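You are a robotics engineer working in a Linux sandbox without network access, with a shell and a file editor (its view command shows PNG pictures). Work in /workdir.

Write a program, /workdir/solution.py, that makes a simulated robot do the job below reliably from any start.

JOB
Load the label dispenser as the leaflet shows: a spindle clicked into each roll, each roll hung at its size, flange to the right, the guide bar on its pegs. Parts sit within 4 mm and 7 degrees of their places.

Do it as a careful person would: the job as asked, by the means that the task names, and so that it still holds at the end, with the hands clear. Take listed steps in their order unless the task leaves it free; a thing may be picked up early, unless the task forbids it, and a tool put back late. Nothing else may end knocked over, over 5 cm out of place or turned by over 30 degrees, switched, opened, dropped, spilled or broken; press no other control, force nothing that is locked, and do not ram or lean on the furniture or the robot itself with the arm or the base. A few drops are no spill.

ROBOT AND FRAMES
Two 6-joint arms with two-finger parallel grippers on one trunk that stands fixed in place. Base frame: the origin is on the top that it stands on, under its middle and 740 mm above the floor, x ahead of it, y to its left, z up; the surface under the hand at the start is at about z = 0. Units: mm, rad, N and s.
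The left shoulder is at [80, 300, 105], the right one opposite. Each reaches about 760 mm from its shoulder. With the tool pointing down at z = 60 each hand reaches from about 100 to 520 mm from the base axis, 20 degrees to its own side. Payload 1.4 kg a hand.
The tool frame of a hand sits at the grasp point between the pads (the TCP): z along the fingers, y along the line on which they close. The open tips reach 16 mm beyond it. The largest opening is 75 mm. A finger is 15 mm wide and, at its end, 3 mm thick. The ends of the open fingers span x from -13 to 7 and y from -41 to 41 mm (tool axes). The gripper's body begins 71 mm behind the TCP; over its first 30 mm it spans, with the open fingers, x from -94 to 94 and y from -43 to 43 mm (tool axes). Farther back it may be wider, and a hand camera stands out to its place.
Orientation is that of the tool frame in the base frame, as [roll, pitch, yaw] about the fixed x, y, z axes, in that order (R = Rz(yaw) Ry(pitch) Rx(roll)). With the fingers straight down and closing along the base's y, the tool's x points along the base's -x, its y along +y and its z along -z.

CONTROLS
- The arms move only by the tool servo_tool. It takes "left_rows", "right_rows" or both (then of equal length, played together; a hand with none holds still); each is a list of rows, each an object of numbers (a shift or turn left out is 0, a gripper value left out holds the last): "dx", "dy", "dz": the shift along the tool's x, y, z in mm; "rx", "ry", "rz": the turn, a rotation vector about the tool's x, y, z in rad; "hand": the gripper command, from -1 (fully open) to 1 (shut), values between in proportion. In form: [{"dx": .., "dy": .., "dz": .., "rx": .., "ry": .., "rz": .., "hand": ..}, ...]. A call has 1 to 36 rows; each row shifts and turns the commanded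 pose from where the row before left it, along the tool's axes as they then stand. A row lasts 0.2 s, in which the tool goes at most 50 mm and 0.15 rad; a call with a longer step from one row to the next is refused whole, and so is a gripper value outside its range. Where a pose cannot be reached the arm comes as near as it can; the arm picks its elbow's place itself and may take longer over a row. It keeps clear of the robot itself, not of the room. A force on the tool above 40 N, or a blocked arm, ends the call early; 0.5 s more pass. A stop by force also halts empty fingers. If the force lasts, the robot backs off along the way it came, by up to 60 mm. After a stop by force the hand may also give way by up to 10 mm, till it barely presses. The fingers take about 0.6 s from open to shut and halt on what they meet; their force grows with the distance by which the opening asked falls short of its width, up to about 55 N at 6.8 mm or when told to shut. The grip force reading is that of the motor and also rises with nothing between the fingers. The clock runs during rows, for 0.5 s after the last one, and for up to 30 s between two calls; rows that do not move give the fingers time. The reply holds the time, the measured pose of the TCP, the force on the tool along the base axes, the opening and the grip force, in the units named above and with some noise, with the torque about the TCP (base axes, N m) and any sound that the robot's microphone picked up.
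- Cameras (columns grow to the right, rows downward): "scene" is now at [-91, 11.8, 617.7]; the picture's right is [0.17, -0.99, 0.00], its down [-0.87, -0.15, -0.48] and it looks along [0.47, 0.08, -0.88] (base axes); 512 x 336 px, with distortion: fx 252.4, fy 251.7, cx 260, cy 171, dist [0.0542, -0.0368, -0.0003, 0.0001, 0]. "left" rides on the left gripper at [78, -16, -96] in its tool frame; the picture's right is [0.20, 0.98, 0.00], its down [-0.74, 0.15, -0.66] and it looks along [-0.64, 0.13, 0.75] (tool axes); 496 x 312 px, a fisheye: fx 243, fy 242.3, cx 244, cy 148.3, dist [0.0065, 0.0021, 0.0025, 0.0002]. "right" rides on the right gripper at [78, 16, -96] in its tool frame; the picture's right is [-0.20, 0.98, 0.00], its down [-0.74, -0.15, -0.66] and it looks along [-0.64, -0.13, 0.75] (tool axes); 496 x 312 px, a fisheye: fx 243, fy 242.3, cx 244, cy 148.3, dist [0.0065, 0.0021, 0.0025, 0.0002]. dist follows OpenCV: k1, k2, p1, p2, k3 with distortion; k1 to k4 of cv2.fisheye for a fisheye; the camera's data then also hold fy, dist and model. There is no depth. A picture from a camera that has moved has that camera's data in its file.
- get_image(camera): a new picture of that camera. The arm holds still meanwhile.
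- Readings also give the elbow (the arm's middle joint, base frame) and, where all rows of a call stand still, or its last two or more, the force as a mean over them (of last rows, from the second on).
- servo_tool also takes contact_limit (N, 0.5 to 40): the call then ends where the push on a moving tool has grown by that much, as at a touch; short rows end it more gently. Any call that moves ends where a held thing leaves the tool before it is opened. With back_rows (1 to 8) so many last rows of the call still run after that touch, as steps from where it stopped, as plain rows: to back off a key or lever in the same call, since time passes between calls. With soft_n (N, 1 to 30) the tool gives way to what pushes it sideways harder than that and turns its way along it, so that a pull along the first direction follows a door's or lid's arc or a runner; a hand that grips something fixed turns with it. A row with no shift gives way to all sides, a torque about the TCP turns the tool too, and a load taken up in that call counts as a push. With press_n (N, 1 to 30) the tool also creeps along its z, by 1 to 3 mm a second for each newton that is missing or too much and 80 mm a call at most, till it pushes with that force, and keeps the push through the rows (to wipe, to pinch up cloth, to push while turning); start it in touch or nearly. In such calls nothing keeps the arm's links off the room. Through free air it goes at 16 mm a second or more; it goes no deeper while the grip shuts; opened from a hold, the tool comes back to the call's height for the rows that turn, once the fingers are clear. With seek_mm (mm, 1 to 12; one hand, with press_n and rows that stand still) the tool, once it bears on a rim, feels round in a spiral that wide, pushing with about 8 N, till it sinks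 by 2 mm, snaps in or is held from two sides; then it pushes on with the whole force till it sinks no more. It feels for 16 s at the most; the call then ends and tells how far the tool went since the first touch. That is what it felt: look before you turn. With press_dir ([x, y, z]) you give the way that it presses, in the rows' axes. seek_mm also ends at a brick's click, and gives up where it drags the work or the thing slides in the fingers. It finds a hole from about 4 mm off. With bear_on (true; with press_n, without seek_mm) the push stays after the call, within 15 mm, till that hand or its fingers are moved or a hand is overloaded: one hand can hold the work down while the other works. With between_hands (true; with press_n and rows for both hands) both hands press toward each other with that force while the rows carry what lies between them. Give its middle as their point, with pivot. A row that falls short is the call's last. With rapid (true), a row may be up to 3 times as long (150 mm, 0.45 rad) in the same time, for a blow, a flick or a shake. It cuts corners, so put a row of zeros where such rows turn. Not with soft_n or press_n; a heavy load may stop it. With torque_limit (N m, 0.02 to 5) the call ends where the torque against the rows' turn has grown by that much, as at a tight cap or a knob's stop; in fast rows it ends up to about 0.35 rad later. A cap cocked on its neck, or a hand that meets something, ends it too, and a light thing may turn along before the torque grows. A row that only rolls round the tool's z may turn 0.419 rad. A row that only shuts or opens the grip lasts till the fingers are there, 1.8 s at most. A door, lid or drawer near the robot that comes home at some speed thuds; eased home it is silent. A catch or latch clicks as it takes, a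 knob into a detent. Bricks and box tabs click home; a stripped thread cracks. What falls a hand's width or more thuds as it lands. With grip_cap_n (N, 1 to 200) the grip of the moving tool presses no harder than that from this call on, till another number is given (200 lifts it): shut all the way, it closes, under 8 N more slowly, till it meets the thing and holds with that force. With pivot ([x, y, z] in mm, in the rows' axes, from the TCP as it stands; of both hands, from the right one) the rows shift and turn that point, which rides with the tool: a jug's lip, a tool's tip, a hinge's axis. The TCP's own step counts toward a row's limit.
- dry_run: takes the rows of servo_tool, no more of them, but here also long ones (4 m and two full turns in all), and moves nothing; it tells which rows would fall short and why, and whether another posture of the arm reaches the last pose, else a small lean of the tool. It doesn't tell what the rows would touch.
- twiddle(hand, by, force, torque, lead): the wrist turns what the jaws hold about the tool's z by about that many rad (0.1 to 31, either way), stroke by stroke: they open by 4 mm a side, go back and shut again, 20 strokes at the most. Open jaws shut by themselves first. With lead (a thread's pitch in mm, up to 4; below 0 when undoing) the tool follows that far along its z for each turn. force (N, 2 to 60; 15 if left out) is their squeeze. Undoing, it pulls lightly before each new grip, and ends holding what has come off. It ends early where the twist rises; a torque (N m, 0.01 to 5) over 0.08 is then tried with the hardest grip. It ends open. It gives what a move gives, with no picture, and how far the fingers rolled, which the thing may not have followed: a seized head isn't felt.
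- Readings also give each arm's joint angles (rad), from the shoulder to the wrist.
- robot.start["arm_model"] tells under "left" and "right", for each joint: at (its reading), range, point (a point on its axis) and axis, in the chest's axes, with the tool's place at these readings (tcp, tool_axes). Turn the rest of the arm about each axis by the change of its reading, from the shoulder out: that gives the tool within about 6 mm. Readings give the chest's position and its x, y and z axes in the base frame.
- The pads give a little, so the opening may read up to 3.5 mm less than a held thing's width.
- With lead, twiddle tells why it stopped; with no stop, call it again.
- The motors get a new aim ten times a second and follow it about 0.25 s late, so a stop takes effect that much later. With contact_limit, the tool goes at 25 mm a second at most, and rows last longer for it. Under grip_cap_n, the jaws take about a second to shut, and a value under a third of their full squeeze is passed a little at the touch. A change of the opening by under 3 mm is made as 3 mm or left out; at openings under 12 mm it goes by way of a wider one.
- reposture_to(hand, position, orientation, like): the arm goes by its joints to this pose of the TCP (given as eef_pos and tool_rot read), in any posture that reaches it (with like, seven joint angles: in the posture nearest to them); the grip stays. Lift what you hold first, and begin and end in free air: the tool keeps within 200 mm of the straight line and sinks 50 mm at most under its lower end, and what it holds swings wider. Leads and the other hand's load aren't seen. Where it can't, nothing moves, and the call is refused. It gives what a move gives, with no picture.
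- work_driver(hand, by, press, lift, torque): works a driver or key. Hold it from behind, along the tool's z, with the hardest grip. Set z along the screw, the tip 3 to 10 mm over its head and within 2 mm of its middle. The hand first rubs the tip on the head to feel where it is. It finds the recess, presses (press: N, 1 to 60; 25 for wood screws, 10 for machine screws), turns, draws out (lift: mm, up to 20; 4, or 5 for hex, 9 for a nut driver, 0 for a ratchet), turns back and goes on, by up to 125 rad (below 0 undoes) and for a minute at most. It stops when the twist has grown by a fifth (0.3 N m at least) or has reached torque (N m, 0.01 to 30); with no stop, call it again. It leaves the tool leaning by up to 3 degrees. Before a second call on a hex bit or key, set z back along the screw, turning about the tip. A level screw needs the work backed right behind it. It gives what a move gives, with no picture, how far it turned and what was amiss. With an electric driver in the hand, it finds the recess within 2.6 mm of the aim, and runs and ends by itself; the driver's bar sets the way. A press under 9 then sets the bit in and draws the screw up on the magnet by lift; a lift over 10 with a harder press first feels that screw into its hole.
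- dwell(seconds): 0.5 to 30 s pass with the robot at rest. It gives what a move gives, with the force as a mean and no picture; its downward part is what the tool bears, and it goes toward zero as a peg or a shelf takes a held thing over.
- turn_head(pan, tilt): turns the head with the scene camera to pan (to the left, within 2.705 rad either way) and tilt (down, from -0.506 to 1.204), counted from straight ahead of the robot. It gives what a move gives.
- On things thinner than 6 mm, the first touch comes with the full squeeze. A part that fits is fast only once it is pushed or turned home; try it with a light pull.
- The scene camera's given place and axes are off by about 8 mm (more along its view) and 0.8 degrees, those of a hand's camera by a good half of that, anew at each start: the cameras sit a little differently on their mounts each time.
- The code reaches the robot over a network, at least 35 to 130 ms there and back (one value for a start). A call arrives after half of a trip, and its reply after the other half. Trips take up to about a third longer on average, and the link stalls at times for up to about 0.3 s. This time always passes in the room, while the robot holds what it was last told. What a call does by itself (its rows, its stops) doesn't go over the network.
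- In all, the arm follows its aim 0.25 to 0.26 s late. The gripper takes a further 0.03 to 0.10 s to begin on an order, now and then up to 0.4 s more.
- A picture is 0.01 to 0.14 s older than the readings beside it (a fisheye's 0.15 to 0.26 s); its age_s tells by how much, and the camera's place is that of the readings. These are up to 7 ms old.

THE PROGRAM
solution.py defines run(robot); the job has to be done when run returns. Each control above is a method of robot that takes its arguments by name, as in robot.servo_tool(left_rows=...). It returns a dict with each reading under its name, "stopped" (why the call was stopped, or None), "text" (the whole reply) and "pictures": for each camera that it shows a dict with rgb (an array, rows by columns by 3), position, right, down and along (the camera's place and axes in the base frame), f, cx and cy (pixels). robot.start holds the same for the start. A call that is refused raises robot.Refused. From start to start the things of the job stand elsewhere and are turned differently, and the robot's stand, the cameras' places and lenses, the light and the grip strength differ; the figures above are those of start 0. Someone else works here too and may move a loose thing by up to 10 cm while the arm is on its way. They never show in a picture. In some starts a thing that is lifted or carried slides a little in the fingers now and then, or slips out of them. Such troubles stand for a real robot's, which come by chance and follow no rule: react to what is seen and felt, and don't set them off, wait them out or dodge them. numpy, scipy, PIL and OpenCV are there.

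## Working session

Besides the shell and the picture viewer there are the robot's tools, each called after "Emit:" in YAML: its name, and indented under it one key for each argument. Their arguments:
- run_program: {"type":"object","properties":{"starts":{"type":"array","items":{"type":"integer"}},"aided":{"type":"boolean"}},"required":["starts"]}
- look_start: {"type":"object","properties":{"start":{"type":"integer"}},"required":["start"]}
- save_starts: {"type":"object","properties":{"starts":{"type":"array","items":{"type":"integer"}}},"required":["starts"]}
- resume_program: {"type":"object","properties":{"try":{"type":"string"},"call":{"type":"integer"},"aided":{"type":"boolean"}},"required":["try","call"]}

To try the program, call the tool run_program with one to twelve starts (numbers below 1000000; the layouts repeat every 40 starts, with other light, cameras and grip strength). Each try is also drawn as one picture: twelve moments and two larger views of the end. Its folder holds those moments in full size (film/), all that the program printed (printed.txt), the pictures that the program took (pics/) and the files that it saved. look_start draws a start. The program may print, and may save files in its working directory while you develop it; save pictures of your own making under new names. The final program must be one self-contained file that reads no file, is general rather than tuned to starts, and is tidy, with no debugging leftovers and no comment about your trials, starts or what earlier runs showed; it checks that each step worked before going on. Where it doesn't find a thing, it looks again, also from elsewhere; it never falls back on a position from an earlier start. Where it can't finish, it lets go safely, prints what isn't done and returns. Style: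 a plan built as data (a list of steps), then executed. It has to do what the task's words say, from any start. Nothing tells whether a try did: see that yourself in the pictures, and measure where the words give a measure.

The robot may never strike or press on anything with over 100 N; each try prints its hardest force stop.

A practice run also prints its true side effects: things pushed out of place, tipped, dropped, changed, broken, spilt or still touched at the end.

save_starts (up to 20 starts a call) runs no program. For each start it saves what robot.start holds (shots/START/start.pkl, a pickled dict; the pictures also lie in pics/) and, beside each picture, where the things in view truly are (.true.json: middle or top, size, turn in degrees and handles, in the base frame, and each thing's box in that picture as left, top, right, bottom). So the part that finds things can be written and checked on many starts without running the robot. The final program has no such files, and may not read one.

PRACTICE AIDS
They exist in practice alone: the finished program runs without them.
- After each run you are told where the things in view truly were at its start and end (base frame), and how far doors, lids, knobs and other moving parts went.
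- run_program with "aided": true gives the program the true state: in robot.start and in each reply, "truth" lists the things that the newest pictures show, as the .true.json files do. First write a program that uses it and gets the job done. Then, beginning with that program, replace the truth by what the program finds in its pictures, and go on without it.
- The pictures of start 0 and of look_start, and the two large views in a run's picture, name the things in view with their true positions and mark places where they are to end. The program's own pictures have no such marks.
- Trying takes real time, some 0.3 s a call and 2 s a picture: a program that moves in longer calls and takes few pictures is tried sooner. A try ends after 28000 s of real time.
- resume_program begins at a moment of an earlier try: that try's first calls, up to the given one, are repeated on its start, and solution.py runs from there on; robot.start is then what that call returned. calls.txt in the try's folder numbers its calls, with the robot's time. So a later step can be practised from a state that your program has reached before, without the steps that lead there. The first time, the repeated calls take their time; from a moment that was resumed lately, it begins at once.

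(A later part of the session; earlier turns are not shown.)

```bash
cd /workdir && cat src/c_things.py src/f_find.py
```

```text
# ---------------------------------------------------------------- the things of the job

SIZES = {"white": "M", "black": "L", "blue": "XL"}
ROLL_RADIUS, ROLL_HALF, BAR_HALF, PLATE = 28.0, 10.0, 6.0, 10.5
SEATED = 2.0            # how far a clicked spindle's middle lies from its roll's, toward the flange
SLOT_PITCH, SLOT_HEIGHT, PEG = 72.0, 51.5, np.array([108.0, -40.0, 14.6])
HOLE_PITCH, BLOCK_HEIGHT = 80.0, 18.0


def spindle_solids(z=0.0):
    """Upper stub, flange, lower stub, barrel and the barrel's chamfer."""
    return [Drum(r0, z0 + z, r1, z1 + z, "orange") for r0, z0, r1, z1 in (
        (5.8, 11, 5.8, 25.5), (20, 8.2, 20, 11), (5.8, -25.5, 5.8, -10), (11.8, -7.6, 11.8, 8.2), (9, -10, 11.8, -7.6))]


def roll_shape(colour, spindle=()):
    rings = [circle(0, 0, z, r) for z in (-ROLL_HALF, ROLL_HALF) for r in (14, 12)]
    core = Drum(14, -ROLL_HALF - 0.1, 14, ROLL_HALF + 0.1, "card")
    return Shape([Drum(ROLL_RADIUS, -ROLL_HALF, ROLL_RADIUS, ROLL_HALF, colour), *spindle[:3]], rings, [core])


def block_shape(half, hole):
    xs, ys, places = (-115, 115), (-half, half), (-HOLE_PITCH, 0, HOLE_PITCH)
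    return Shape([box(xs, ys, (0, BLOCK_HEIGHT), "pine")],
                 [rectangle(xs, ys, z, 6) for z in (0, BLOCK_HEIGHT)] + [circle(x, 0, BLOCK_HEIGHT, hole) for x in places],
                 [Drum(hole, 1, hole, BLOCK_HEIGHT + 0.1, "hole", x) for x in places])


def bar_shape():
    xs, ys, zs = (-118, 118), (-7, 7), (-BAR_HALF, BAR_HALF)
    return Shape([box(xs, ys, zs, "red")],
                 [rectangle(xs, ys, z) for z in zs] + [circle(x, 0, z, 3.2) for x in (-PEG[0], PEG[0]) for z in zs]
                 + [line((x, y, zs[0]), (x, y, zs[1])) for x in xs for y in ys], girth=(118, 7, 7))


def dispenser_shape():
    """Origin under the middle slot; x runs from M to XL, y from the labels to the back."""
    plate, label = ((-125, 125), (-70, 45)), (-70, -50.6)
    half = [(28, PLATE), (16, 63), (9.2, 63), (6.4, 57.5), (6.4, 45.6)]       # of a wall: from its foot into its notch
    profile = half + [(-y, z) for y, z in half[::-1]]
    solids, marks = [box(*plate, (0, PLATE), "grey")], []
    edges = [rectangle(*plate, z, 6) for z in (0, PLATE)]
    for slot, colour in zip((-SLOT_PITCH, 0, SLOT_PITCH), SIZES):
        edges.append(rectangle((slot - 20, slot + 20), label, PLATE))
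        marks.append(box((slot - 20, slot + 20), label, (1, PLATE + 0.1), colour))
        for side in (-1, 1):
            xs = slot + side * 13.5, slot + side * 18.5
            edges += [chain([(x, y, z) for y, z in profile], 4) for x in xs]
            edges += [line((xs[0], y, z), (xs[1], y, z), 5) for y, z in profile[1:-1]]
            solids += [Solid([(x, s * y, z) for x in xs for y, z in half + [(6.4, PLATE)]], "grey") for s in (-1, 1)]
            solids.append(box(xs, (-8, 8), (PLATE, half[-1][1]), "grey"))
    for x in (-PEG[0], PEG[0]):
        solids += [Drum(7.5, PLATE, 7.5, PEG[2], "grey", x, PEG[1]), Drum(2.8, PEG[2], 2.8, 33, "grey", x, PEG[1])]
    return Shape(solids, edges, marks)


SPINDLE = Shape(spindle_solids())
ROLLS = {colour: roll_shape(colour) for colour in SIZES}
TOPPED = {colour: roll_shape(colour, spindle_solids(SEATED + 1)) for colour in SIZES}      # the spindle stands loose
LOADED = {colour: roll_shape(colour, spindle_solids(SEATED)) for colour in SIZES}
LOADING_BLOCK, SPINDLE_BLOCK = block_shape(33, 10), block_shape(22, 7)
BAR, DISPENSER = bar_shape(), dispenser_shape()
CONE, DISH = Shape([Drum(17.5, -21, 14, 21, "white")]), Shape([Drum(29, -5.5, 29, 5.5, "grey")])


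class Thing:
    """T is its pose, None while that is unknown; near tells whether a hand's camera has confirmed it."""

    def __init__(self, name, shape, T=None):
        self.name, self.shape, self.T, self.near, self.sought = name, shape, T, False, False
        self.failures, self.viewed = 0, []      # troubles with it; postures from which it was inspected
        self.letdowns = []                      # poses at which it was taken to be, but was not found

    def solids(self):
        return [solid.moved(self.T) for solid in self.shape.solids]

    def guises(self):
        """The shapes in which it may turn up: a spindle that has not clicked may drop into a roll, or out of it."""
        pair = ROLLS.get(self.shape.colour), TOPPED.get(self.shape.colour)
        return pair if self.shape in pair else (self.shape,)

    def lost(self, how):
        self.letdowns.append(self.T)
        self.near, self.sought = False, not self.near
        return Trouble(f"the {self.name} {how}")


def aligned(shape, T, like):
    """Of the poses in which the shape looks as at T, the one nearest to like."""
    if shape in (BAR, LOADING_BLOCK, SPINDLE_BLOCK):
        return T if T[:3, 0] @ like[:3, 0] > 0 else T @ turn(np.pi * EZ)
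    flipped = shape in ROLLS.values() and T[:3, 2] @ like[:3, 2] < -0.2
    return frame(T[:3, 3], -T[:3, 2] if flipped else T[:3, 2], like[:3, 1]) if shape.drums == shape.solids else T


def differs(A, B, mm, degrees):
    return apart(A, B) > mm or norm(turn_of(inv(A) @ B)) > degrees * DEG


# ---------------------------------------------------------------- finding things in a picture

CELL = 4.0
GROUND = np.moveaxis(np.mgrid[-60:760:CELL, -700:760:CELL, 0:1][..., 0], 0, -1)
LEAFLET_LEAN, LEAFLET_HEIGHT = 0.5, 275.0
POST = Drum(50, 0, 40, 560)
STAND = [Drum(52, 0, 50, 28), box((-250, 0), (-45, 45), (0, 32)), *PLATES.values()]
DESK = box((-900, 1200), (-1200, 1200), (-100, 0))
Sighting = namedtuple("Sighting", "score T seen")


def fences(view):
    """Solids for what bounds the desk: the leaning leaflets, the back wall and the wall on the left."""
    wood = ndimage.binary_opening((sample(view.like("desk"), view.pixels(GROUND)) > 0) & view.shows(GROUND))
    parts = ndimage.label(wood)[0]
    wood = (np.bincount(parts.ravel()) > 1500)[parts] & wood
    xs, ys = GROUND[:, 0, 0], GROUND[0, :, 1]
    foot = ndimage.grey_closing(np.maximum((wood * xs[:, None]).max(0), 400), int(110 / CELL))
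    wall = np.percentile((wood * ys).max(1)[(xs > 220) & (xs < 600)], 70)
    solids = [box((foot.max() + 5, 1200), (-900, 900), (0, 900)), box((-400, 900), (wall, wall + 300), (0, 900))]
    for k in range(0, len(ys) - 6, 6):
        x = foot[k:k + 7].min()
        if x < foot.max() - 40 and ys[k] < wall - 30:
            solids.append(Solid([(x + d, y, z) for y in ys[[k, k + 6]] for d, z in (
                (0, 0), (LEAFLET_LEAN * LEAFLET_HEIGHT, LEAFLET_HEIGHT), (300, LEAFLET_HEIGHT), (300, 0))]))
    return solids


def spots(view, colour, size, count):
    """Places over the desk where the colour stands out in a patch of about this size."""
    level = GROUND + (0, 0, BLOCK_HEIGHT + 4)
    like = np.maximum(sample(view.like(colour), view.pixels(level)), 0) * view.shows(level) * (level[..., 0] < 600)
    like = ndimage.gaussian_filter(like, size / CELL / 4) - ndimage.gaussian_filter(like, size / CELL / 2)
    peaks = (like == ndimage.maximum_filter(like, int(size / CELL))) & (like > 0.04)
    return level[peaks][np.argsort(-like[peaks])][:count]


def resting(shape, place, R, level=0.0):
    """The pose at this place in which the shape, turned by R, touches the level."""
    return pose(R, (place[0], place[1], level - (shape.corners @ R[2]).min()))


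def leans(*tilts):
    """Turns that lean z by so many degrees, in so many directions."""
    return [frame((0, 0, 0), heading(a, tilt * DEG))[:3, :3] for tilt, n in tilts for a in around(n)]


def yaws(n, part=1.0):
    return [turn(a * part * EZ)[:3, :3] for a in around(n)]


FLAT = spread((12, 12, 1.2), (0.4, 0.4, 8))
LOOSE = spread((8, 8, 5), 10)


def pin_down(view, shape, T, allowed, level=True, known=False):
    """The shape fitted from T on, with a score from 0 to 1. For a thing already known its colour counts less."""
    blurs = (3, 2, 1.4, 1, 0.8, 0.7) if apart(T, view.T) < 400 else (1.5, 1, 0.8, 0.7)
    found = fit(view, shape, T, allowed, blurs)
    share = max(match(view, shape, found.T, 0, level)[1], 0)
    return Sighting(float(np.sqrt((share + 0.3 * known * (1 - share)) * found.support)), found.T, found.seen)


RESTS = {SPINDLE: [(67, 14.7), (0, 28), (0, 30)], BAR: [(0, 6), (0, PEG[2] + 6)],
         **{shape: [(0, 10), (0, 28), (90, 28)] for shape in ROLLS.values()},
         **{shape: [(0, 28), (90, SLOT_HEIGHT), (90, 28)] for shape in (*TOPPED.values(), *LOADED.values())}}     # tilt in degrees, height


def steadied(view, shape, sighting, known):
    """The sighting, held to a known way of resting if that suits the picture as well."""
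    eye, place, axis = view.T[:3, 3], sighting.T[:3, 3], sighting.T[:3, 2]
    for tilt, height in sorted(RESTS.get(shape, ()), key=lambda rest: abs(rest[1] - place[2])):
        if abs(angle_between(axis, EZ) / DEG - tilt) < 17 and abs(place[2] - height) < 8:
            way = np.arctan2(axis[1], axis[0])
            T = frame(place + (place - eye) * (height - place[2]) / (place[2] - eye[2]), heading(way, tilt * DEG),
                      sighting.T[:3, 1])
            held = pin_down(view, shape, T, spread((6, 6, 1), (15 / shape.radius, 15 / shape.radius, 8)), known=known)
            if held.score > sighting.score - 0.06:
                return held
    return sighting


Kind = namedtuple("Kind", "colour size turns allowed least")
KINDS = {
    DISPENSER: Kind("grey", 130, yaws(36), FLAT, 0.42),
    LOADING_BLOCK: Kind("pine", 110, yaws(24, 0.5), FLAT, 0.2),
    SPINDLE_BLOCK: Kind("pine", 110, yaws(24, 0.5), FLAT, 0.2),
    BAR: Kind("red", 120, yaws(36, 0.5), spread((12, 12, 3), (1, 1, 8)), 0.35),
    CONE: Kind("white", 36, yaws(1), FLAT, 0.55),
    DISH: Kind("grey", 56, yaws(1), FLAT, 0.6),
    SPINDLE: Kind("orange", 36, leans((0, 1), (67, 16), (135, 8)), LOOSE, 0.4),
    **{shape: Kind(colour, 56, leans((0, 1), (20, 6), (36, 10), (62, 10), (90, 12)), LOOSE, 0.45)
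       for colour, shape in ROLLS.items()},
    **{shape: Kind(colour, 56, leans((0, 1)), LOOSE, 0.45) for colour, shape in TOPPED.items()},
    **{shape: Kind(colour, 56, leans((0, 1), (35, 10), (90, 16), (145, 10)), LOOSE, 0.45)
       for colour, shape in LOADED.items()},
}


def find_at(view, shape, place, reach, others):
    """The shape near this place, in whichever way it rests on the desk or on the others (a Room)."""
    kind, guesses = KINDS[shape], []
    for R in kind.turns:
        start = resting(shape, place, R)
        guesses.append(match(view, shape, start, reach))
        if kind.allowed is not FLAT and R[2, 2] > 0.99:
            guesses.append(match(view, shape, shift(0, 0, 2.5 if shape is SPINDLE else BLOCK_HEIGHT) @ start, reach))
    sightings = [Sighting(0.0, start, 0.0)]
    for _, share, T in sorted(guesses, key=lambda guess: -guess[0]):
        if share > 0.1 and len(sightings) < 5 and credible(shape, T, others):
            sightings.append(pin_down(view, shape, match(view, shape, T, 4)[2], kind.allowed))
    return max((s._replace(score=s.score * min(1, s.seen / 0.6)) for s in sightings), key=lambda s: s.score)


def credible(shape, T, others):
    """Whether the shape at T lies neither deep in one of the others nor in the air."""
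    if KINDS[shape].allowed is FLAT:
        return min(s.distance(np.array([[*T[:2, 3], 4]]))[0] for s in others.solids) > 0
    standing = T[2, 2] > 0.97 and "orange" in shape.colours
    limbs = limbs_of(shape)
    room = others.clearance([(limb, T) for limb in (limbs[:2] if standing else limbs)], 25, -99)
    return room > -7 and (room < 8 + 14 * standing or apply(T, shape.corners)[:, 2].min() < 1)
```

```bash
cd /workdir && cat src/d_arm.py src/e_motion.py
```

```text
# ---------------------------------------------------------------- an arm: joints and body

LIMITS = np.array([[-2.58, 3.01], [-1.535, 2.059], [0.5, 3.054], [-1.535, 1.535], [0.035, 3.106], [-2.059, 2.059]])
UPPER_ARM, FOREARM, WRIST, TOOL = 264.0, (245.0, 60.0), 74.0, (166.3, 44.0)
BASES = {"left": np.array([60.0, 300.0, 105.0]), "right": np.array([60.0, -300.0, 105.0])}
MIRROR = {"left": -1, "right": 1}
TOOL_ON_ROLL = shift(TOOL[0], 0, -TOOL[1]) @ turn(np.pi / 2 * EY)
PLATES = {side: box((18, 102), (base[1] - 104, base[1] + 104), (0, 8)) for side, base in BASES.items()}
OPEN = 75.0


def links(side, q):
    """The frames of base, upper arm, forearm, wrist and tool."""
    s = MIRROR[side]
    base = pose(None, BASES[side]) @ turn(s * q[0] * EZ)
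    upper = base @ shift(20) @ turn(q[1] * EY)
    fore = upper @ shift(0, 0, UPPER_ARM) @ turn((q[2] - np.pi / 2) * EY)
    wrist = fore @ shift(FOREARM[0], 0, FOREARM[1]) @ turn(q[3] * EY) @ shift(WRIST)
    tool = wrist @ turn(s * (np.pi / 2 - q[4]) * EZ) @ turn(s * q[5] * EX) @ TOOL_ON_ROLL
    return np.array([base, upper, fore, wrist, tool])


def joints(side, T):
    """The joint angles for a tool pose, or for many at once; nan where it is too far."""
    s, R = MIRROR[side], T[..., :3, :3]
    w = T[..., :3, 3] - TOOL[1] * R[..., 0] - TOOL[0] * R[..., 2] - BASES[side]
    yaw = np.arctan2(w[..., 1], w[..., 0])
    c, n = np.cos(yaw)[..., None], np.sin(yaw)[..., None]
    ahead, across = c * R[..., 0, :] + n * R[..., 1, :], c * R[..., 1, :] - n * R[..., 0, :]
    pitch = np.arctan2(-R[..., 2, 2], ahead[..., 2])
    u, v = np.hypot(w[..., 0], w[..., 1]) - 20 - WRIST * np.cos(pitch), w[..., 2] + WRIST * np.sin(pitch)
    a, b, d = UPPER_ARM, np.hypot(*FOREARM), np.hypot(u, v)
    with np.errstate(invalid="ignore"):
        shoulder = np.arctan2(u, v) - np.arccos((a * a + d * d - b * b) / (2 * a * d))
        elbow = np.pi - np.arccos((a * a + b * b - d * d) / (2 * a * b)) + np.arctan2(FOREARM[1], FOREARM[0])
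    wrist = (pitch - shoulder - elbow + 1.5 * np.pi) % (2 * np.pi) - np.pi
    return np.stack([s * yaw, shoulder, elbow, wrist, np.pi / 2 - s * np.arcsin(np.clip(across[..., 2], -1, 1)),
                     s * np.arctan2(across[..., 0], across[..., 1])], -1)


class Limb:
    """A solid that moves with one of an arm's frames, with points on its skin and the room that it needs."""

    def __init__(self, link, solid, step, room):
        self.link, self.solid, self.room, self.points = link, solid, room, solid.skin(step)
        self.centre = (solid.corners.min(0) + solid.corners.max(0)) / 2
        self.radius = np.linalg.norm(solid.corners - self.centre, axis=1).max()


def finger(side):
    """One finger's three pieces, with its pad at y = 0. A section: z, the far edge's x, pad's set-back, back."""
    sections = (16, -5, 0, 3), (-8, -22, 0, 8), (-35, -47, 1, 20), (-50, -80, 2, 28), (-71, -80, 2, 31)
    return [Limb(4, Solid([(x, side * y, z) for z, far, *ys in part for x in (far, 7) for y in ys]), step, room)
            for part, step, room in ((sections[:2], 2.5, 0), (sections[1:3], 4, 1), (sections[2:], 7, 3))]


FINGERS = {side: finger(side) for side in (-1, 1)}
HANDS = {side: [Limb(4, box((-94, 8), (-43, 43), (-102, -60)), 9, 4),
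                Limb(4, box((8, 66), (-20, 20), (-112, -92)), 9, 4),
                Limb(4, box((62, 96), (16 * s - 16, 16 * s + 16), (-114, -80)), 7, 4),
                Limb(4, Drum(30, -195, 30, -102, x=-44), 14, 5)] for side, s in MIRROR.items()}
ARM = [Limb(0, Drum(52, -105, 52, 35), 30, 8), Limb(1, box((-36, 36), (-46, 46), (25, 300)), 25, 8),
       Limb(2, box((-35, 60), (-46, 46), (-35, 92)), 25, 8), Limb(2, box((40, 275), (-36, 36), (28, 92)), 22, 8),
       Limb(3, box((-74, 32), (-34, 34), (-30, 78)), 16, 6)]


def hand_limbs(side, T, width, load=()):
    """The limbs of a hand at the tool pose T, each with its frame; load holds limbs with frames in the tool's."""
    return ([(limb, T) for limb in HANDS[side]] + [(limb, T @ at) for limb, at in load]
            + [(limb, T @ shift(0, s * width / 2)) for s in (-1, 1) for limb in FINGERS[s]])


def solids_of(limbs):
    return [limb.solid.moved(T) for limb, T in limbs]


class Room:
    """Solids that limbs have to keep clear of."""

    def __init__(self, solids):
        self.solids = list(solids)
        self.planes = np.vstack([s.planes for s in self.solids])
        self.starts = np.cumsum([0] + [len(s.planes) for s in self.solids[:-1]])

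    def clearance(self, limbs, most=20.0, least=0.0):
        """The narrowest gap, up to most; the search ends once it is under least."""
        centres = np.array([T[:3, :3] @ limb.centre + T[:3, 3] for limb, T in limbs])
        bounds = np.maximum.reduceat(centres @ self.planes[:, :3].T + self.planes[:, 3], self.starts, axis=1)
        bounds -= np.array([limb.radius + limb.room for limb, _ in limbs])[:, None]
        near, placed = np.argwhere(bounds < most), {}
        for i, j in near[np.argsort(bounds[tuple(near.T)])]:
            if bounds[i, j] >= most or most < least:
                break
            limb, T = limbs[i]
            if i not in placed:
                placed[i] = apply(T, limb.points)
            most = min(most, self.solids[j].distance(placed[i]).min() - limb.room)
        return most


# ---------------------------------------------------------------- moving an arm

HOME = np.array([0, -0.55, 1.75, 0.1, np.pi / 2, 0])
FRICTION = np.array([0.27, 0.55, 0.6, 0.5, 0.42, 0.42]) * DEG     # how far a joint trails its aim
EFFORT = np.array([1, 1, 1, 0.6, 0.5, 0.4])                    # how much each joint's way counts
CHANCE = np.random.default_rng(0)
ROW_KEYS = ("dx", "dy", "dz", "rx", "ry", "rz")


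class Grip:
    """A way to hold a thing: its pose in the tool's frame, its width there, and how much this way is disliked."""

    def __init__(self, T, width, cost=0.0):
        self.T, self.width, self.cost = T, width, cost
        self.anchor = T                         # where the thing is expected between the fingers
        self.opening, self.release = min(OPEN, width + 16), width + 7


class Arm:
    """One arm: what it reads, what it was told, how it errs and what it holds."""

    def __init__(self, robot, side):
        self.robot, self.side = robot, side
        self.read(robot.start)
        self.first, self.aim, self.friction, self.sag = self.q, self.q, FRICTION, np.zeros(6)
        self.offsets, self.footing = np.zeros(6), np.eye(4)     # how the joints and the base differ from the readings
        self.mount = inv(self.T) @ camera_pose(robot.start["pictures"][side])
        self.load = self.grip = None            # the thing held, and how
        self.fumbles, self.balks = 0, []        # troubles since it was grasped; tool poses that were not got to
        self.trail = []                         # postures passed

    def read(self, reply):
        R = Rotation.from_euler("xyz", reply[self.side + "_tool_rot"]).as_matrix()
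        self.q = joints(self.side, pose(R, reply[self.side + "_eef_pos"]))
        self.width, self.force = reply[self.side + "_width"], np.array(reply[self.side + "_force"])
        self.readings = [list(reply[f"{self.side}_{name}"]) for name in ("eef_pos", "tool_rot", "joint angles")]

    def frames(self, q):
        return self.footing @ links(self.side, q + self.offsets)

    @property
    def T(self):
        return self.frames(self.q)[4]

    def solve(self, T):
        return joints(self.side, inv(self.footing) @ T) - self.offsets

    def leeway(self, q):
        """How far the joint nearest to its limit is from it."""
        room = np.minimum(q - LIMITS[:, 0] + np.minimum(self.offsets, 0), LIMITS[:, 1] - q - np.maximum(self.offsets, 0))
        return np.nan_to_num(room.min(-1), nan=-1.0)

    def burden(self):
        return carried(self.load.shape, self.grip.T) if self.load else ()

    def solids(self, q=None, width=None):
        frames = self.frames(self.q if q is None else q)
        return solids_of(hand_limbs(self.side, frames[4], self.width if width is None else width)
                         + [(limb, frames[limb.link]) for limb in ARM])

    def clearance(self, q, room, width, load=(), most=20.0, least=0.0):
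        """The narrowest gap between this arm at q and the room or the robot."""
        frames = self.frames(q)
        limbs = hand_limbs(self.side, frames[4], width, load) + [(limb, frames[limb.link]) for limb in ARM[1:]]
        return self.crowding(frames, width, load, room.clearance(limbs, most, least), least)

    def crowding(self, frames, width, load=(), most=20.0, least=0.0):
        """The narrowest gap between the hand and the bases and upper arms, with the other arm at home."""
        for side, base in BASES.items():
            if most >= least and norm((frames[4][:3, 3] - base)[:2]) < 270:
                near = frames if side == self.side else links(side, HOME)
                room = Room([PLATES[side], *solids_of([(limb, near[limb.link]) for limb in ARM[:2]])])
                most = room.clearance(hand_limbs(self.side, frames[4], width, load), most, least)
        return most

    def rows(self, aim, pace):
        """Rows from the present aim straight through joint space, pace mm each, eased at both ends."""
        A, B = links(self.side, self.aim)[4], links(self.side, aim)[4]
        length = max(apart(A, B), 330 * norm(turn_of(inv(A) @ B)), 480 * np.abs(aim - self.aim).max())
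        for n in itertools.count(int(length / pace) + 1):
            speeds = np.minimum(np.minimum(np.arange(1, n + 1), np.arange(n, 0, -1)), 2)
            poses = [A] + [links(self.side, self.aim + (aim - self.aim) * f)[4] for f in speeds.cumsum() / speeds.sum()]
            steps = np.array([gap(inv(P) @ Q, np.eye(4)) for P, Q in zip(poses, poses[1:])])
            if (np.linalg.norm(steps.reshape(-1, 2, 3), axis=2) < (pace, 0.145)).all():
                self.aim = aim
                return [dict(zip(ROW_KEYS, step)) for step in steps.tolist()]

    def send(self, rows, **options):
        """Plays the rows; gives why they were stopped, if they were."""
        for first in range(0, len(rows), 36):
            reply = self.robot.servo_tool(**{self.side + "_rows": rows[first:first + 36]}, **options)
            self.read(reply)
            self.heard = reply["text"]
            if reply["stopped"]:
                self.aim = self.q
                return reply["stopped"]

    def move(self, postures, pace=45.0):
        """Through these postures, each aimed at so far beyond as the joints will trail; learns how far they did."""
        rows, at, lag = [], self.q, self.aim - self.q - self.sag
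        for q in postures:
            step, way = np.abs(q - at), np.sign(q - at)
            most = self.friction + (0.8 * DEG if step.max() < 0.1 else 0)
            lag = np.where(step > 0.05 * DEG, way * np.clip(way * lag, 0.8 * self.friction, most), lag)
            rows += self.rows(q + lag + self.sag, pace)
            at = q
        stopped = self.send(rows + [{}])
        if stopped:
            raise Trouble(f"the {self.side} arm was stopped: {stopped}")
        surprise = np.clip(self.aim - self.q - self.sag - way * self.friction, -0.4 * DEG, 0.4 * DEG) * (step > 2 * DEG)
        self.sag, self.friction = self.sag + 0.15 * surprise, self.friction + 0.06 * way * surprise

    def straight(self, T):
        """Postures along the straight line from here to the tool pose T."""
        step = gap(T, self.T)
        n = int(max(norm(step[:3]) / 35, norm(step[3:]) / 0.2)) + 1
        postures = [self.solve(nudge(self.T, step * (k + 1) / n)) for k in range(n)]
        if self.leeway(np.array(postures)).min() < -0.02:
            raise Trouble(f"the {self.side} arm does not reach")
        return postures

    def glide(self, T, within=None, pace=14.0):
        """Straight to T; corrects until the readings are within so many mm across, and thrice that in height."""
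        misses = []
        for tries in range(14):
            self.move(self.straight(T), pace)
            misses.append(gap(T, self.T))
            if within is None or norm(misses[-1] * (1, 1, 1 / 3, 40, 40, 40)) < within * max(1, tries / 3):
                trace(*(['      glide', np.array(misses)[:, :3].round(1).tolist()] if tries > 4 else ['cone']))
                return
            if tries > 2 and min(norm(miss[:3]) for miss in misses) > 4.5:
                break
        trace('      glide', np.array(misses)[:, :3].round(1).tolist())
        if apart(T, self.T) > 4.5:
            self.balks.append(T)
            raise Trouble(f"the {self.side} hand is held back")

    def open_to(self, width):
        for _ in range(3):
            if abs(self.width - width) < 2 or not self.send([{"hand": float(np.clip(1 - 2 * width / OPEN, -1, 1))}, {}]):
                break

    def press(self, force):
        """Pushes straight down for a moment."""
        self.send([{}] * 10, press_n=force, press_dir=(-self.T[2, :3]).tolist())
        self.aim = self.q

    def reset_aim(self):
        """After a press or a stop the motors' aim is not known: in free air, sets it to where the arm stands."""
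        aim, (position, orientation, like) = self.q, self.readings
        self.read(self.robot.reposture_to(hand=self.side, position=position, orientation=orientation, like=like))
        self.aim = aim

    def holds(self, grip):
        return grip.width - 5 < self.width < grip.width + 3


@lru_cache(maxsize=None)
def limbs_of(shape):
    return [Limb(4, solid, 4, 0) for solid in shape.solids]


def carried(shape, grip):
    return [(limb, grip) for limb in limbs_of(shape)]


def route(arm, goal, room, margin):
    """Postures from here to the goal that keep the margin, or near both ends as much as these do; or None."""
    width, load, ends = max(arm.width, 0), arm.burden(), (arm.q, goal)
    gaps = [arm.clearance(q, room, width, load, margin, -99) - 1.5 for q in ends]

    def free(a, b):
        n = int(np.abs(a - b).max() / 0.03) + 2
        for f in sorted(range(1, n + 1), key=lambda k: -(k & -k)):
            q = a + (b - a) * f / n
            need = min(margin, *(g + 70 * np.abs(q - end).max() for g, end in zip(gaps, ends)))
            if arm.clearance(q, room, width, load, need + 0.1, need) < need:
                return False
        return True

    if free(*ends):
        return [goal]
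    vias = [arm.solve(shift(0, 0, up) @ arm.frames(q)[4] @ shift(0, 0, -back))
            for q in (*ends, (arm.q + goal) / 2) for up in (0, 40, 90, 160) for back in (0, 50)]
    vias += [CHANCE.dirichlet((0.5, 0.5, 0.5)) @ np.array([*ends, HOME]) + CHANCE.normal(0, 0.3, 6) for _ in range(120)]

    def length(postures):
        return np.linalg.norm(np.diff(postures, axis=0) * EFFORT, axis=1).sum()

    vias = sorted((q for q in [*vias, *arm.trail[-4:], HOME] if arm.leeway(q) > 0.03), key=lambda q: length([arm.q, q, goal]))
    trees = [[arm.q]], [[goal]]         # free paths from either end
    for via, breadth in [(via, breadth) for breadth in (0, 4) for via in vias]:
        paths = [tree[:1] + sorted(tree[1:], key=lambda path: length([path[-1], via]))[:breadth] for tree in trees]
        paths = [next((path + [via] for path in near if free(path[-1], via)), None) for near in paths]
        if all(paths):
            return paths[0][1:] + paths[1][-2::-1]
        for tree, path in zip(trees, paths):
            tree += [path] * bool(path)
```

```bash
cd /workdir && cat src/g_cell.py
```

```text
# ---------------------------------------------------------------- the work cell: what is where

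TURNS = Rotation.random(6000, random_state=0).as_matrix()
SIGHTS = np.random.default_rng(0).uniform((-0.6, -0.5, 0.8), (0.6, -0.15, 1.2), (len(TURNS), 3))
HEAD = (0.0, 1.05)
BASE_SHAPES = (DISPENSER, LOADING_BLOCK, SPINDLE_BLOCK)
INVENTORY = [("dispenser", DISPENSER), ("loading block", LOADING_BLOCK), ("spindle block", SPINDLE_BLOCK),
             ("guide bar", BAR), *((f"{colour} roll", shape) for colour, shape in ROLLS.items()),
             *[("spindle", SPINDLE), ("cone holder", CONE), ("cone dish", DISH)] * 3]
SEARCH_PLACES = [(x, s * y) for s in (1, -1) for x, y in ((400, 100), (180, 100), (250, 300), (450, 330), (300, 500), (60, 480))]
CLUTTER = [box((190, 700), (-700, 700), (0, 55)), box((60, 190), (-190, 190), (0, 55))]    # whatever may lie about


def poses_with(points, at):
    """Tool poses in all orientations, each of which brings its point of the tool's frame to a place."""
    poses = np.tile(np.eye(4), (len(TURNS), 1, 1))
    poses[:, :3, :3], poses[:, :3, 3] = TURNS, at - (TURNS @ points[..., None])[..., 0]
    return poses


def rests_at(cell, thing, T, across, along, degrees):
    """Whether the thing lies at T within so many mm across and along its z, and so many degrees."""
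    if thing.T is None or cell.holder(thing):
        return False
    off = apply(inv(T), thing.T[:3, 3])
    return norm(off[:2]) < across and abs(off[2]) < along and angle_between(thing.T[:3, 2], T[:3, 2]) < degrees * DEG


class Cell:
    """The two arms, the cameras and all that is known to stand around them."""

    def __init__(self, robot):
        self.robot = robot
        self.arms = {side: Arm(robot, side) for side in BASES}
        self.things, self.fences = [Thing(*entry) for entry in INVENTORY], []
        self.head_error, self.subjects = np.eye(4), ()       # subjects: the things being worked on
        self.calibrated = self.checked = False
        self.woods = {camera: wood_tones(picture) for camera, picture in robot.start["pictures"].items()}

    def __getitem__(self, name):
        return next(thing for thing in self.things if thing.name == name)

    def other(self, arm):
        return next(a for a in self.arms.values() if a is not arm)

    def holder(self, thing):
        return next((arm for arm in self.arms.values() if arm.load is thing), None)

    def lying(self, *but):
        """The things at rest whose place is known."""
        return [thing for thing in self.things if thing.T is not None and thing not in but and not self.holder(thing)]

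    def solids(self, *but):
        return [solid for thing in self.lying(*but) for solid in thing.solids()]

    def room(self, *but, extra=()):
        """All but these things. Where one of them is seen a little under the desk, the desk goes down with it."""
        level = min([0.0] + [apply(thing.T, thing.shape.corners)[:, 2].min() for thing in but if thing.T is not None])
        return Room([DESK.moved(shift(0, 0, max(level, -3))), POST, *STAND, *self.fences, *self.solids(*but), *extra])

    def go(self, arm, q, margin=15.0):
        """Takes the arm to a posture, round whatever is in the way."""
        other = self.other(arm)
        extra = other.solids() + solids_of([(limb, other.T @ at) for limb, at in other.burden()])
        room = self.room(extra=extra + CLUTTER)
        way = route(arm, q, room, margin) or route(arm, q, room, margin / 2)
        if not way:
            raise Trouble(f"the {arm.side} arm has no free way")
        arm.trail += [arm.q, *way[:-1]]
        arm.move(way)

    def park(self, arm):
        if np.abs(arm.q - HOME).max() > 0.1:
            self.go(arm, HOME)

    def rest(self):
        reply = self.robot.dwell(seconds=0.6)
        for arm in self.arms.values():
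            arm.read(reply)

    def snap(self, camera):
        self.rest()
        picture = self.robot.get_image(camera=camera)["pictures"][camera]
        self.woods[camera] = np.vstack([self.woods[camera], wood_tones(picture)])
        return Shot(camera, picture, {side: (arm.q, arm.width) for side, arm in self.arms.items()})

    def eye(self, shot):
        if shot.camera == "scene":
            return camera_pose(shot.picture) @ self.head_error
        arm = self.arms[shot.camera]
        return arm.frames(shot.arms[arm.side][0])[4] @ arm.mount

    def view(self, shot):
        """The picture, as far as the robot itself and the fences leave it free."""
        view = View(shot.picture, self.eye(shot), commonest(self.woods[shot.camera]))
        for side, arm in self.arms.items():
            solids = arm.solids(*shot.arms[side])
            view = view.behind(solids[-len(ARM):], 8).behind(solids[:-len(ARM)], 1 if side == shot.camera else 2)
        return view.behind(STAND, 4).behind(self.fences, 4)

    def look(self, camera):
        return self.view(self.snap(camera))

    def viewpoints(self, arm, target, distance):
        """Postures from which the hand's camera sees the target over the fingers, and how good each view is."""
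        rays = unit(SIGHTS * (1, 1, 0) + EZ) @ arm.mount[:3, :3].T
        postures = arm.solve(poses_with(arm.mount[:3, 3] + distance * SIGHTS[:, 2:] * rays, target))
        slopes = -(TURNS[:, 2] * rays).sum(1)
        good = (arm.leeway(postures) > 0.08) & (slopes > 0.55)
        return postures[good], (slopes - 0.3 * SIGHTS[:, 0] ** 2)[good]

    def peer(self, arm, target, distance, unlike=()):
        """Brings the hand's camera over the target, to another place than the postures in unlike."""
        postures, slopes = self.viewpoints(arm, target, distance)
        cost = np.linalg.norm((postures - arm.q) * EFFORT, axis=1) - 6 * slopes
        for q in unlike:
            cost += 4 * (np.linalg.norm(postures - q, axis=1) < 0.9)
        other = self.other(arm).solids()
        room = self.room(extra=other + CLUTTER)
        for q in postures[np.argsort(cost)]:
            eye = (arm.frames(q)[4] @ arm.mount)[:3, 3]
            if (arm.clearance(q, room, OPEN, arm.burden(), 16, 15) > 15
                    and all(s.entry(eye, (target - eye)[None], 10)[0] > 1 for s in arm.solids(q)[-len(ARM):] + other)):
                return self.go(arm, q)
        raise Trouble(f"the {arm.side} camera cannot be brought over the place")

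    def unhidden(self, view, *things):
        """The view of these things, as far as the others leave it free."""
        held = [(limb, arm.T @ at) for arm in self.arms.values() if arm.load not in things for limb, at in arm.burden()]
        return view.behind(self.solids(*things), -1).behind(solids_of(held), 2)

    def supports(self, *things):
        """What these things may rest on, and cannot lie in."""
        flat = KINDS[things[0].shape].allowed is FLAT
        return Room([POST, *STAND, *self.fences,
                     *self.solids(*things, *(t for t in self.things if flat and t.shape not in BASE_SHAPES))])

    def carries(self, base, T):
        """Whether what is at T stands over the base."""
        if base.shape not in BASE_SHAPES or base.T is None or T[2, 3] < 15:
            return False
        place, corners = apply(inv(base.T), T[:3, 3])[:2], base.shape.corners[:, :2]
        return ((corners.min(0) < place) & (place < corners.max(0))).all()

    def settle(self, thing, T):
        """Notes a new pose; what rests on the thing goes along."""
        T = aligned(thing.shape, T, thing.T)
        for rider in [rider for rider in self.lying() if self.carries(thing, rider.T)]:
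            rider.T, rider.near = T @ inv(thing.T) @ rider.T, rider.near and apart(T, thing.T) < 9
        level = KINDS[thing.shape].allowed is LOOSE and T[2, 2] > np.cos(5 * DEG)
        thing.T = frame(T[:3, 3], EZ, T[:3, 1]) if level else T

    def tally(self):
        """A spindle that stands in a roll counts as a part of it; each bare roll has one other spindle somewhere."""
        spindles = [thing for thing in self.things if thing.shape is SPINDLE]
        for roll, spindle in itertools.product(self.lying(), spindles):
            if roll.shape in ROLLS.values() and rests_at(self, spindle, roll.T @ shift(0, 0, SEATED), 7, 7, 15):
                roll.shape, spindle.T = TOPPED[roll.shape.colour], None
        wanted = sum(thing.shape in ROLLS.values() for thing in self.things)
        spindles.sort(key=lambda spindle: (not self.holder(spindle), spindle.T is None, not spindle.near))
        self.things = [thing for thing in self.things if thing not in spindles[wanted:]]
        self.things += [Thing("spindle", SPINDLE) for _ in range(wanted - len(spindles))]

    def is_other(self, thing, shape, T):
        """Whether what shows at T is a piece of a fence, or is known as another thing."""
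        return (any(fence.distance(T[None, :3, 3])[0] < 10 for fence in self.fences)
                or any(apart(other.T, T) < 20 and other.shape.colours & shape.colours for other in self.lying(thing)))

    def find(self, view, things):
        """Gives each thing the best sighting of its kind; where two claim one place, the surer gets it."""
        view, others, claims = self.unhidden(view, *things), self.supports(*things), []
        for shape in dict.fromkeys(shape for thing in things for shape in thing.guises()):
            kind, letdowns = KINDS[shape], [T for thing in things if shape in thing.guises() for T in thing.letdowns]
            sightings = [find_at(view, shape, place, 0.55 * kind.size, others) for place in spots(view, kind.colour, kind.size, 20)]
            sightings += [pin_down(view, shape, T, kind.allowed, known=True) for T in letdowns if shape in LOADED.values()]
            for score, T, _ in sightings:
                if shape.colour == "white" and self.carries(self["dispenser"], T):      # whose walls look much alike
                    score -= 0.15 if shape in LOADED.values() else 0.4
                if score > kind.least:
                    merit = score + 0.15 * (shape in TOPPED.values()) - 0.1 * sum(apart(T, old) < 50 for old in letdowns)
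                    claims.append((merit, shape, T))
        found = []
        for _, shape, T in sorted(claims, key=lambda claim: -claim[0]):
            thing = next((thing for thing in things if thing not in found and shape in thing.guises()), None)
            if thing and all(apart(T, other.T) > 27 for other in found) and not self.is_other(thing, shape, T):
                thing.shape, thing.T = shape, T
                found.append(thing)

    def search(self, view, things):
        """Looks for these things all over the view, save against the robot and the fences, whose colours mislead."""
        plain = copy.copy(view)
        plain.depth = view.depth * (view.depth > 5e3)
        flat = [[thing] for thing in things if thing.shape in (*BASE_SHAPES, BAR)]
        small = [thing for thing in things if [thing] not in flat]
        for thing in things:
            thing.T, thing.near, thing.sought = None, False, False
        for group in flat + [small] * bool(small) + [group for group in flat if small]:
            self.find(plain, group)
        for thing in small:
            if thing.T is not None:
                self.sight(view, thing)
        self.tally()

    def sight(self, view, thing, least=0.0):
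        """Measures a resting thing near its known place; tells whether it was made out there."""
        shape, kind, start = thing.shape, KINDS[thing.shape], thing.T
        view, known = self.unhidden(view, thing), thing.near and kind.allowed is LOOSE
        if kind.allowed is FLAT:
            start = resting(shape, start[:, 3], frame(start[:3, 3], EZ, start[:3, 1])[:3, :3])
        starts = [start, match(view, shape, start, 14)[2]]
        starts += [pose(None, 5 * heading(a)) @ start for a in around(4) if kind.allowed is FLAT and thing.near]
        best = max((pin_down(view, shape, T, kind.allowed, known=known) for T in starts), key=lambda s: s.score)
        if best.score < 0.5 or not thing.near or shape is BAR:
            rival = find_at(view, shape, start[:3, 3], 90 if shape is BAR else 30, self.supports(thing))
            best = rival if rival.score > best.score + (0.04 if shape is BAR else 0.15) * thing.near else best
        best = steadied(view, shape, best, known)
        if thing.near and kind.allowed is not FLAT:
            kept = max((pin_down(view, shape, T, spread(2, 30 / shape.radius), known=known)
                        for T in (start, match(view, shape, start, 14, False)[2])), key=lambda s: s.score)
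            best = kept if kept.score > best.score - 0.06 else best
        seen = best.score > max(kind.least, least) and not self.is_other(thing, shape, best.T)
        if seen:
            self.settle(thing, best.T)
            thing.near = apart(view.T, best.T) < 330 and best.score > kind.least + 0.1 * (not thing.near)
        trace(*[] if 'cone' in thing.name else ["  sight"], thing.name, best.score, best.T[:3, 3], round(angle_between(best.T[:3, 2], EZ) / DEG), lambda: err(thing, best.T))
        return seen

    def shown(self, view, thing):
        """Which part of the thing the view would show."""
        points = apply(thing.T, thing.shape.outline(apply(inv(thing.T), view.T[:3, 3]))[:, :3])
        return self.unhidden(view, thing).shows(points).mean()

    def hides(self, view, thing):
        """Whether the view shows too little of a small thing to tell anything."""
        return thing.shape not in BASE_SHAPES and self.shown(view, thing) < 0.25

    def vanished(self, view, thing):
        """Whether the view shows the thing's place without it."""
        return self.shown(view, thing) > 0.5 and match(self.unhidden(view, thing), thing.shape, thing.T, 9)[1] < 0.15

    def watch(self, arm, target):
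        """Looks with the hand's camera: measures what the hand holds, the target, and what lies around it."""
        view = self.look(arm.side)
        if arm.load:
            self.measure(view, arm)
        for thing in self.lying():
            if thing is target:
                if not (arm.load and self.hides(view, thing)) and not self.sight(view, thing):
                    raise thing.lost("is not where it was")
            elif apart(thing.T, target.T) < (220 if thing.shape in BASE_SHAPES else 130):
                if self.vanished(view, thing) or (not thing.near and self.shown(view, thing) > 0.6):
                    self.sight(view, thing, 0.5)
                elif self.carries(thing, target.T) and self.shown(view, thing) > 0.4:
                    self.sight(view, thing, 0.6)
        return view

    def measure(self, view, holder):
        """How the held thing sits between the holder's fingers; it may have slid, or swung about their pads."""
        shape, anchor = holder.load.shape, holder.grip.anchor
        view, pad, start = self.unhidden(view, holder.load), holder.T @ shift(*PAD), holder.T @ anchor
        slide, swing = (2.5, 1.5) if shape is BAR else (4, 8)       # little of the bar is in view

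        def fitted(T, degrees):
            return pin_down(view, shape, T, spread((slide, 1.5, slide), (1, degrees, 1), pad, T[:3, 3]), False, True)

        swung = sorted((match(view, shape, pad @ turn(a * DEG * EY) @ inv(pad) @ start, 10, False)
                        for a in range(-96, 97, 12)), key=lambda guess: -guess[0])
        best = max((fitted(T, swing) for T in (start, match(view, shape, start, 8, False)[2])), key=lambda s: s.score)
        for rival in (fitted(T, 8) for _, _, T in swung[:4] if best.score < 0.75):
            best = rival if rival.score > best.score + 0.08 else best
        T = inv(holder.T) @ aligned(shape, best.T, start)
        trace("  in hand", best.score, gap(T, anchor) * [1, 1, 1, 57, 57, 57], lambda: err(holder.load, best.T))
        if best.score < 0.48:
            raise Trouble(f"the {holder.load.name} is not made out in the {holder.side} hand")
        holder.grip = Grip(T, holder.grip.width)
        holder.grip.anchor = frame(T[:3, 3] * (1, 0, 1), T[:3, 2] * (1, 0, 1)) if differs(T, anchor, 6, 5) else anchor

    def survey(self):
        """Checks all resting things from the head, and searches for those that are gone."""
        for arm in self.arms.values():
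            self.park(arm)
        view = self.look("scene")
        for base in self.lying():
            if base.shape in BASE_SHAPES:
                old, near = base.T, base.near
                self.search(view, [base])
                new, base.T, base.near = base.T, old, near
                if new is not None and differs(aligned(base.shape, new, old), old, 9, 4):
                    self.settle(base, new)
                    base.near = False
        gone = [thing for thing in self.things if not self.holder(thing) and (
            thing.T is None or not (thing.shape in BASE_SHAPES or self.still_there(view, thing)))]
        if any(len(thing.guises()) > 1 for thing in gone):
            gone += [thing for thing in self.lying(*gone) if thing.shape is SPINDLE and not thing.near]
        self.search(view, gone)

    def still_there(self, view, thing):
        old, near = thing.T, thing.near
        if thing.sought or self.carries(self["dispenser"], old):
            return not thing.sought
        if self.shown(view, thing) < 0.5:
            return near or not thing.failures
        seen = self.sight(view, thing)
        if seen and near and apart(old, thing.T) < 9:
            thing.T, thing.near = old, True
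        return seen

    def hunt(self, thing):
        """Looks for the thing from the head, then with the hands all over the desk."""
        self.survey()
        for x, y in SEARCH_PLACES:
            arm = self.arms["left" if y > 0 else "right"]
            if thing.T is None:
                self.park(self.other(arm))
                with suppress(Trouble):
                    self.peer(arm, np.array([x, y, 0]), 330)
                    self.search(self.look(arm.side), [thing])
        if thing.T is None:
            raise Trouble(f"the {thing.name} is not to be found")

    def inspect(self, thing, riders=()):
        """Has the nearer hand look at the thing, and at those that ride on it, from close by."""
        free = [arm for arm in self.arms.values() if not arm.load] or list(self.arms.values())
        arm = min(free, key=lambda a: norm(thing.T[:3, 3] - BASES[a.side]))
        self.park(self.other(arm))
        self.peer(arm, thing.T[:3, 3], 260 if thing.shape in (*BASE_SHAPES, BAR) else 200, thing.viewed[-2:])
        thing.viewed.append(arm.q)
        view = self.watch(arm, thing)
        for rider in riders:
            rider.near = rider.T is not None and self.sight(view, rider)

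    def confirm(self, *things):
        """Takes a close look at the first of these things that needs one; tells whether there was such a one."""
        for thing in things:
            if not thing.near and not self.holder(thing):
                if thing.T is None:
                    self.hunt(thing)
                self.inspect(thing)
                return True
        return False


Shot = namedtuple("Shot", "camera picture arms")
```

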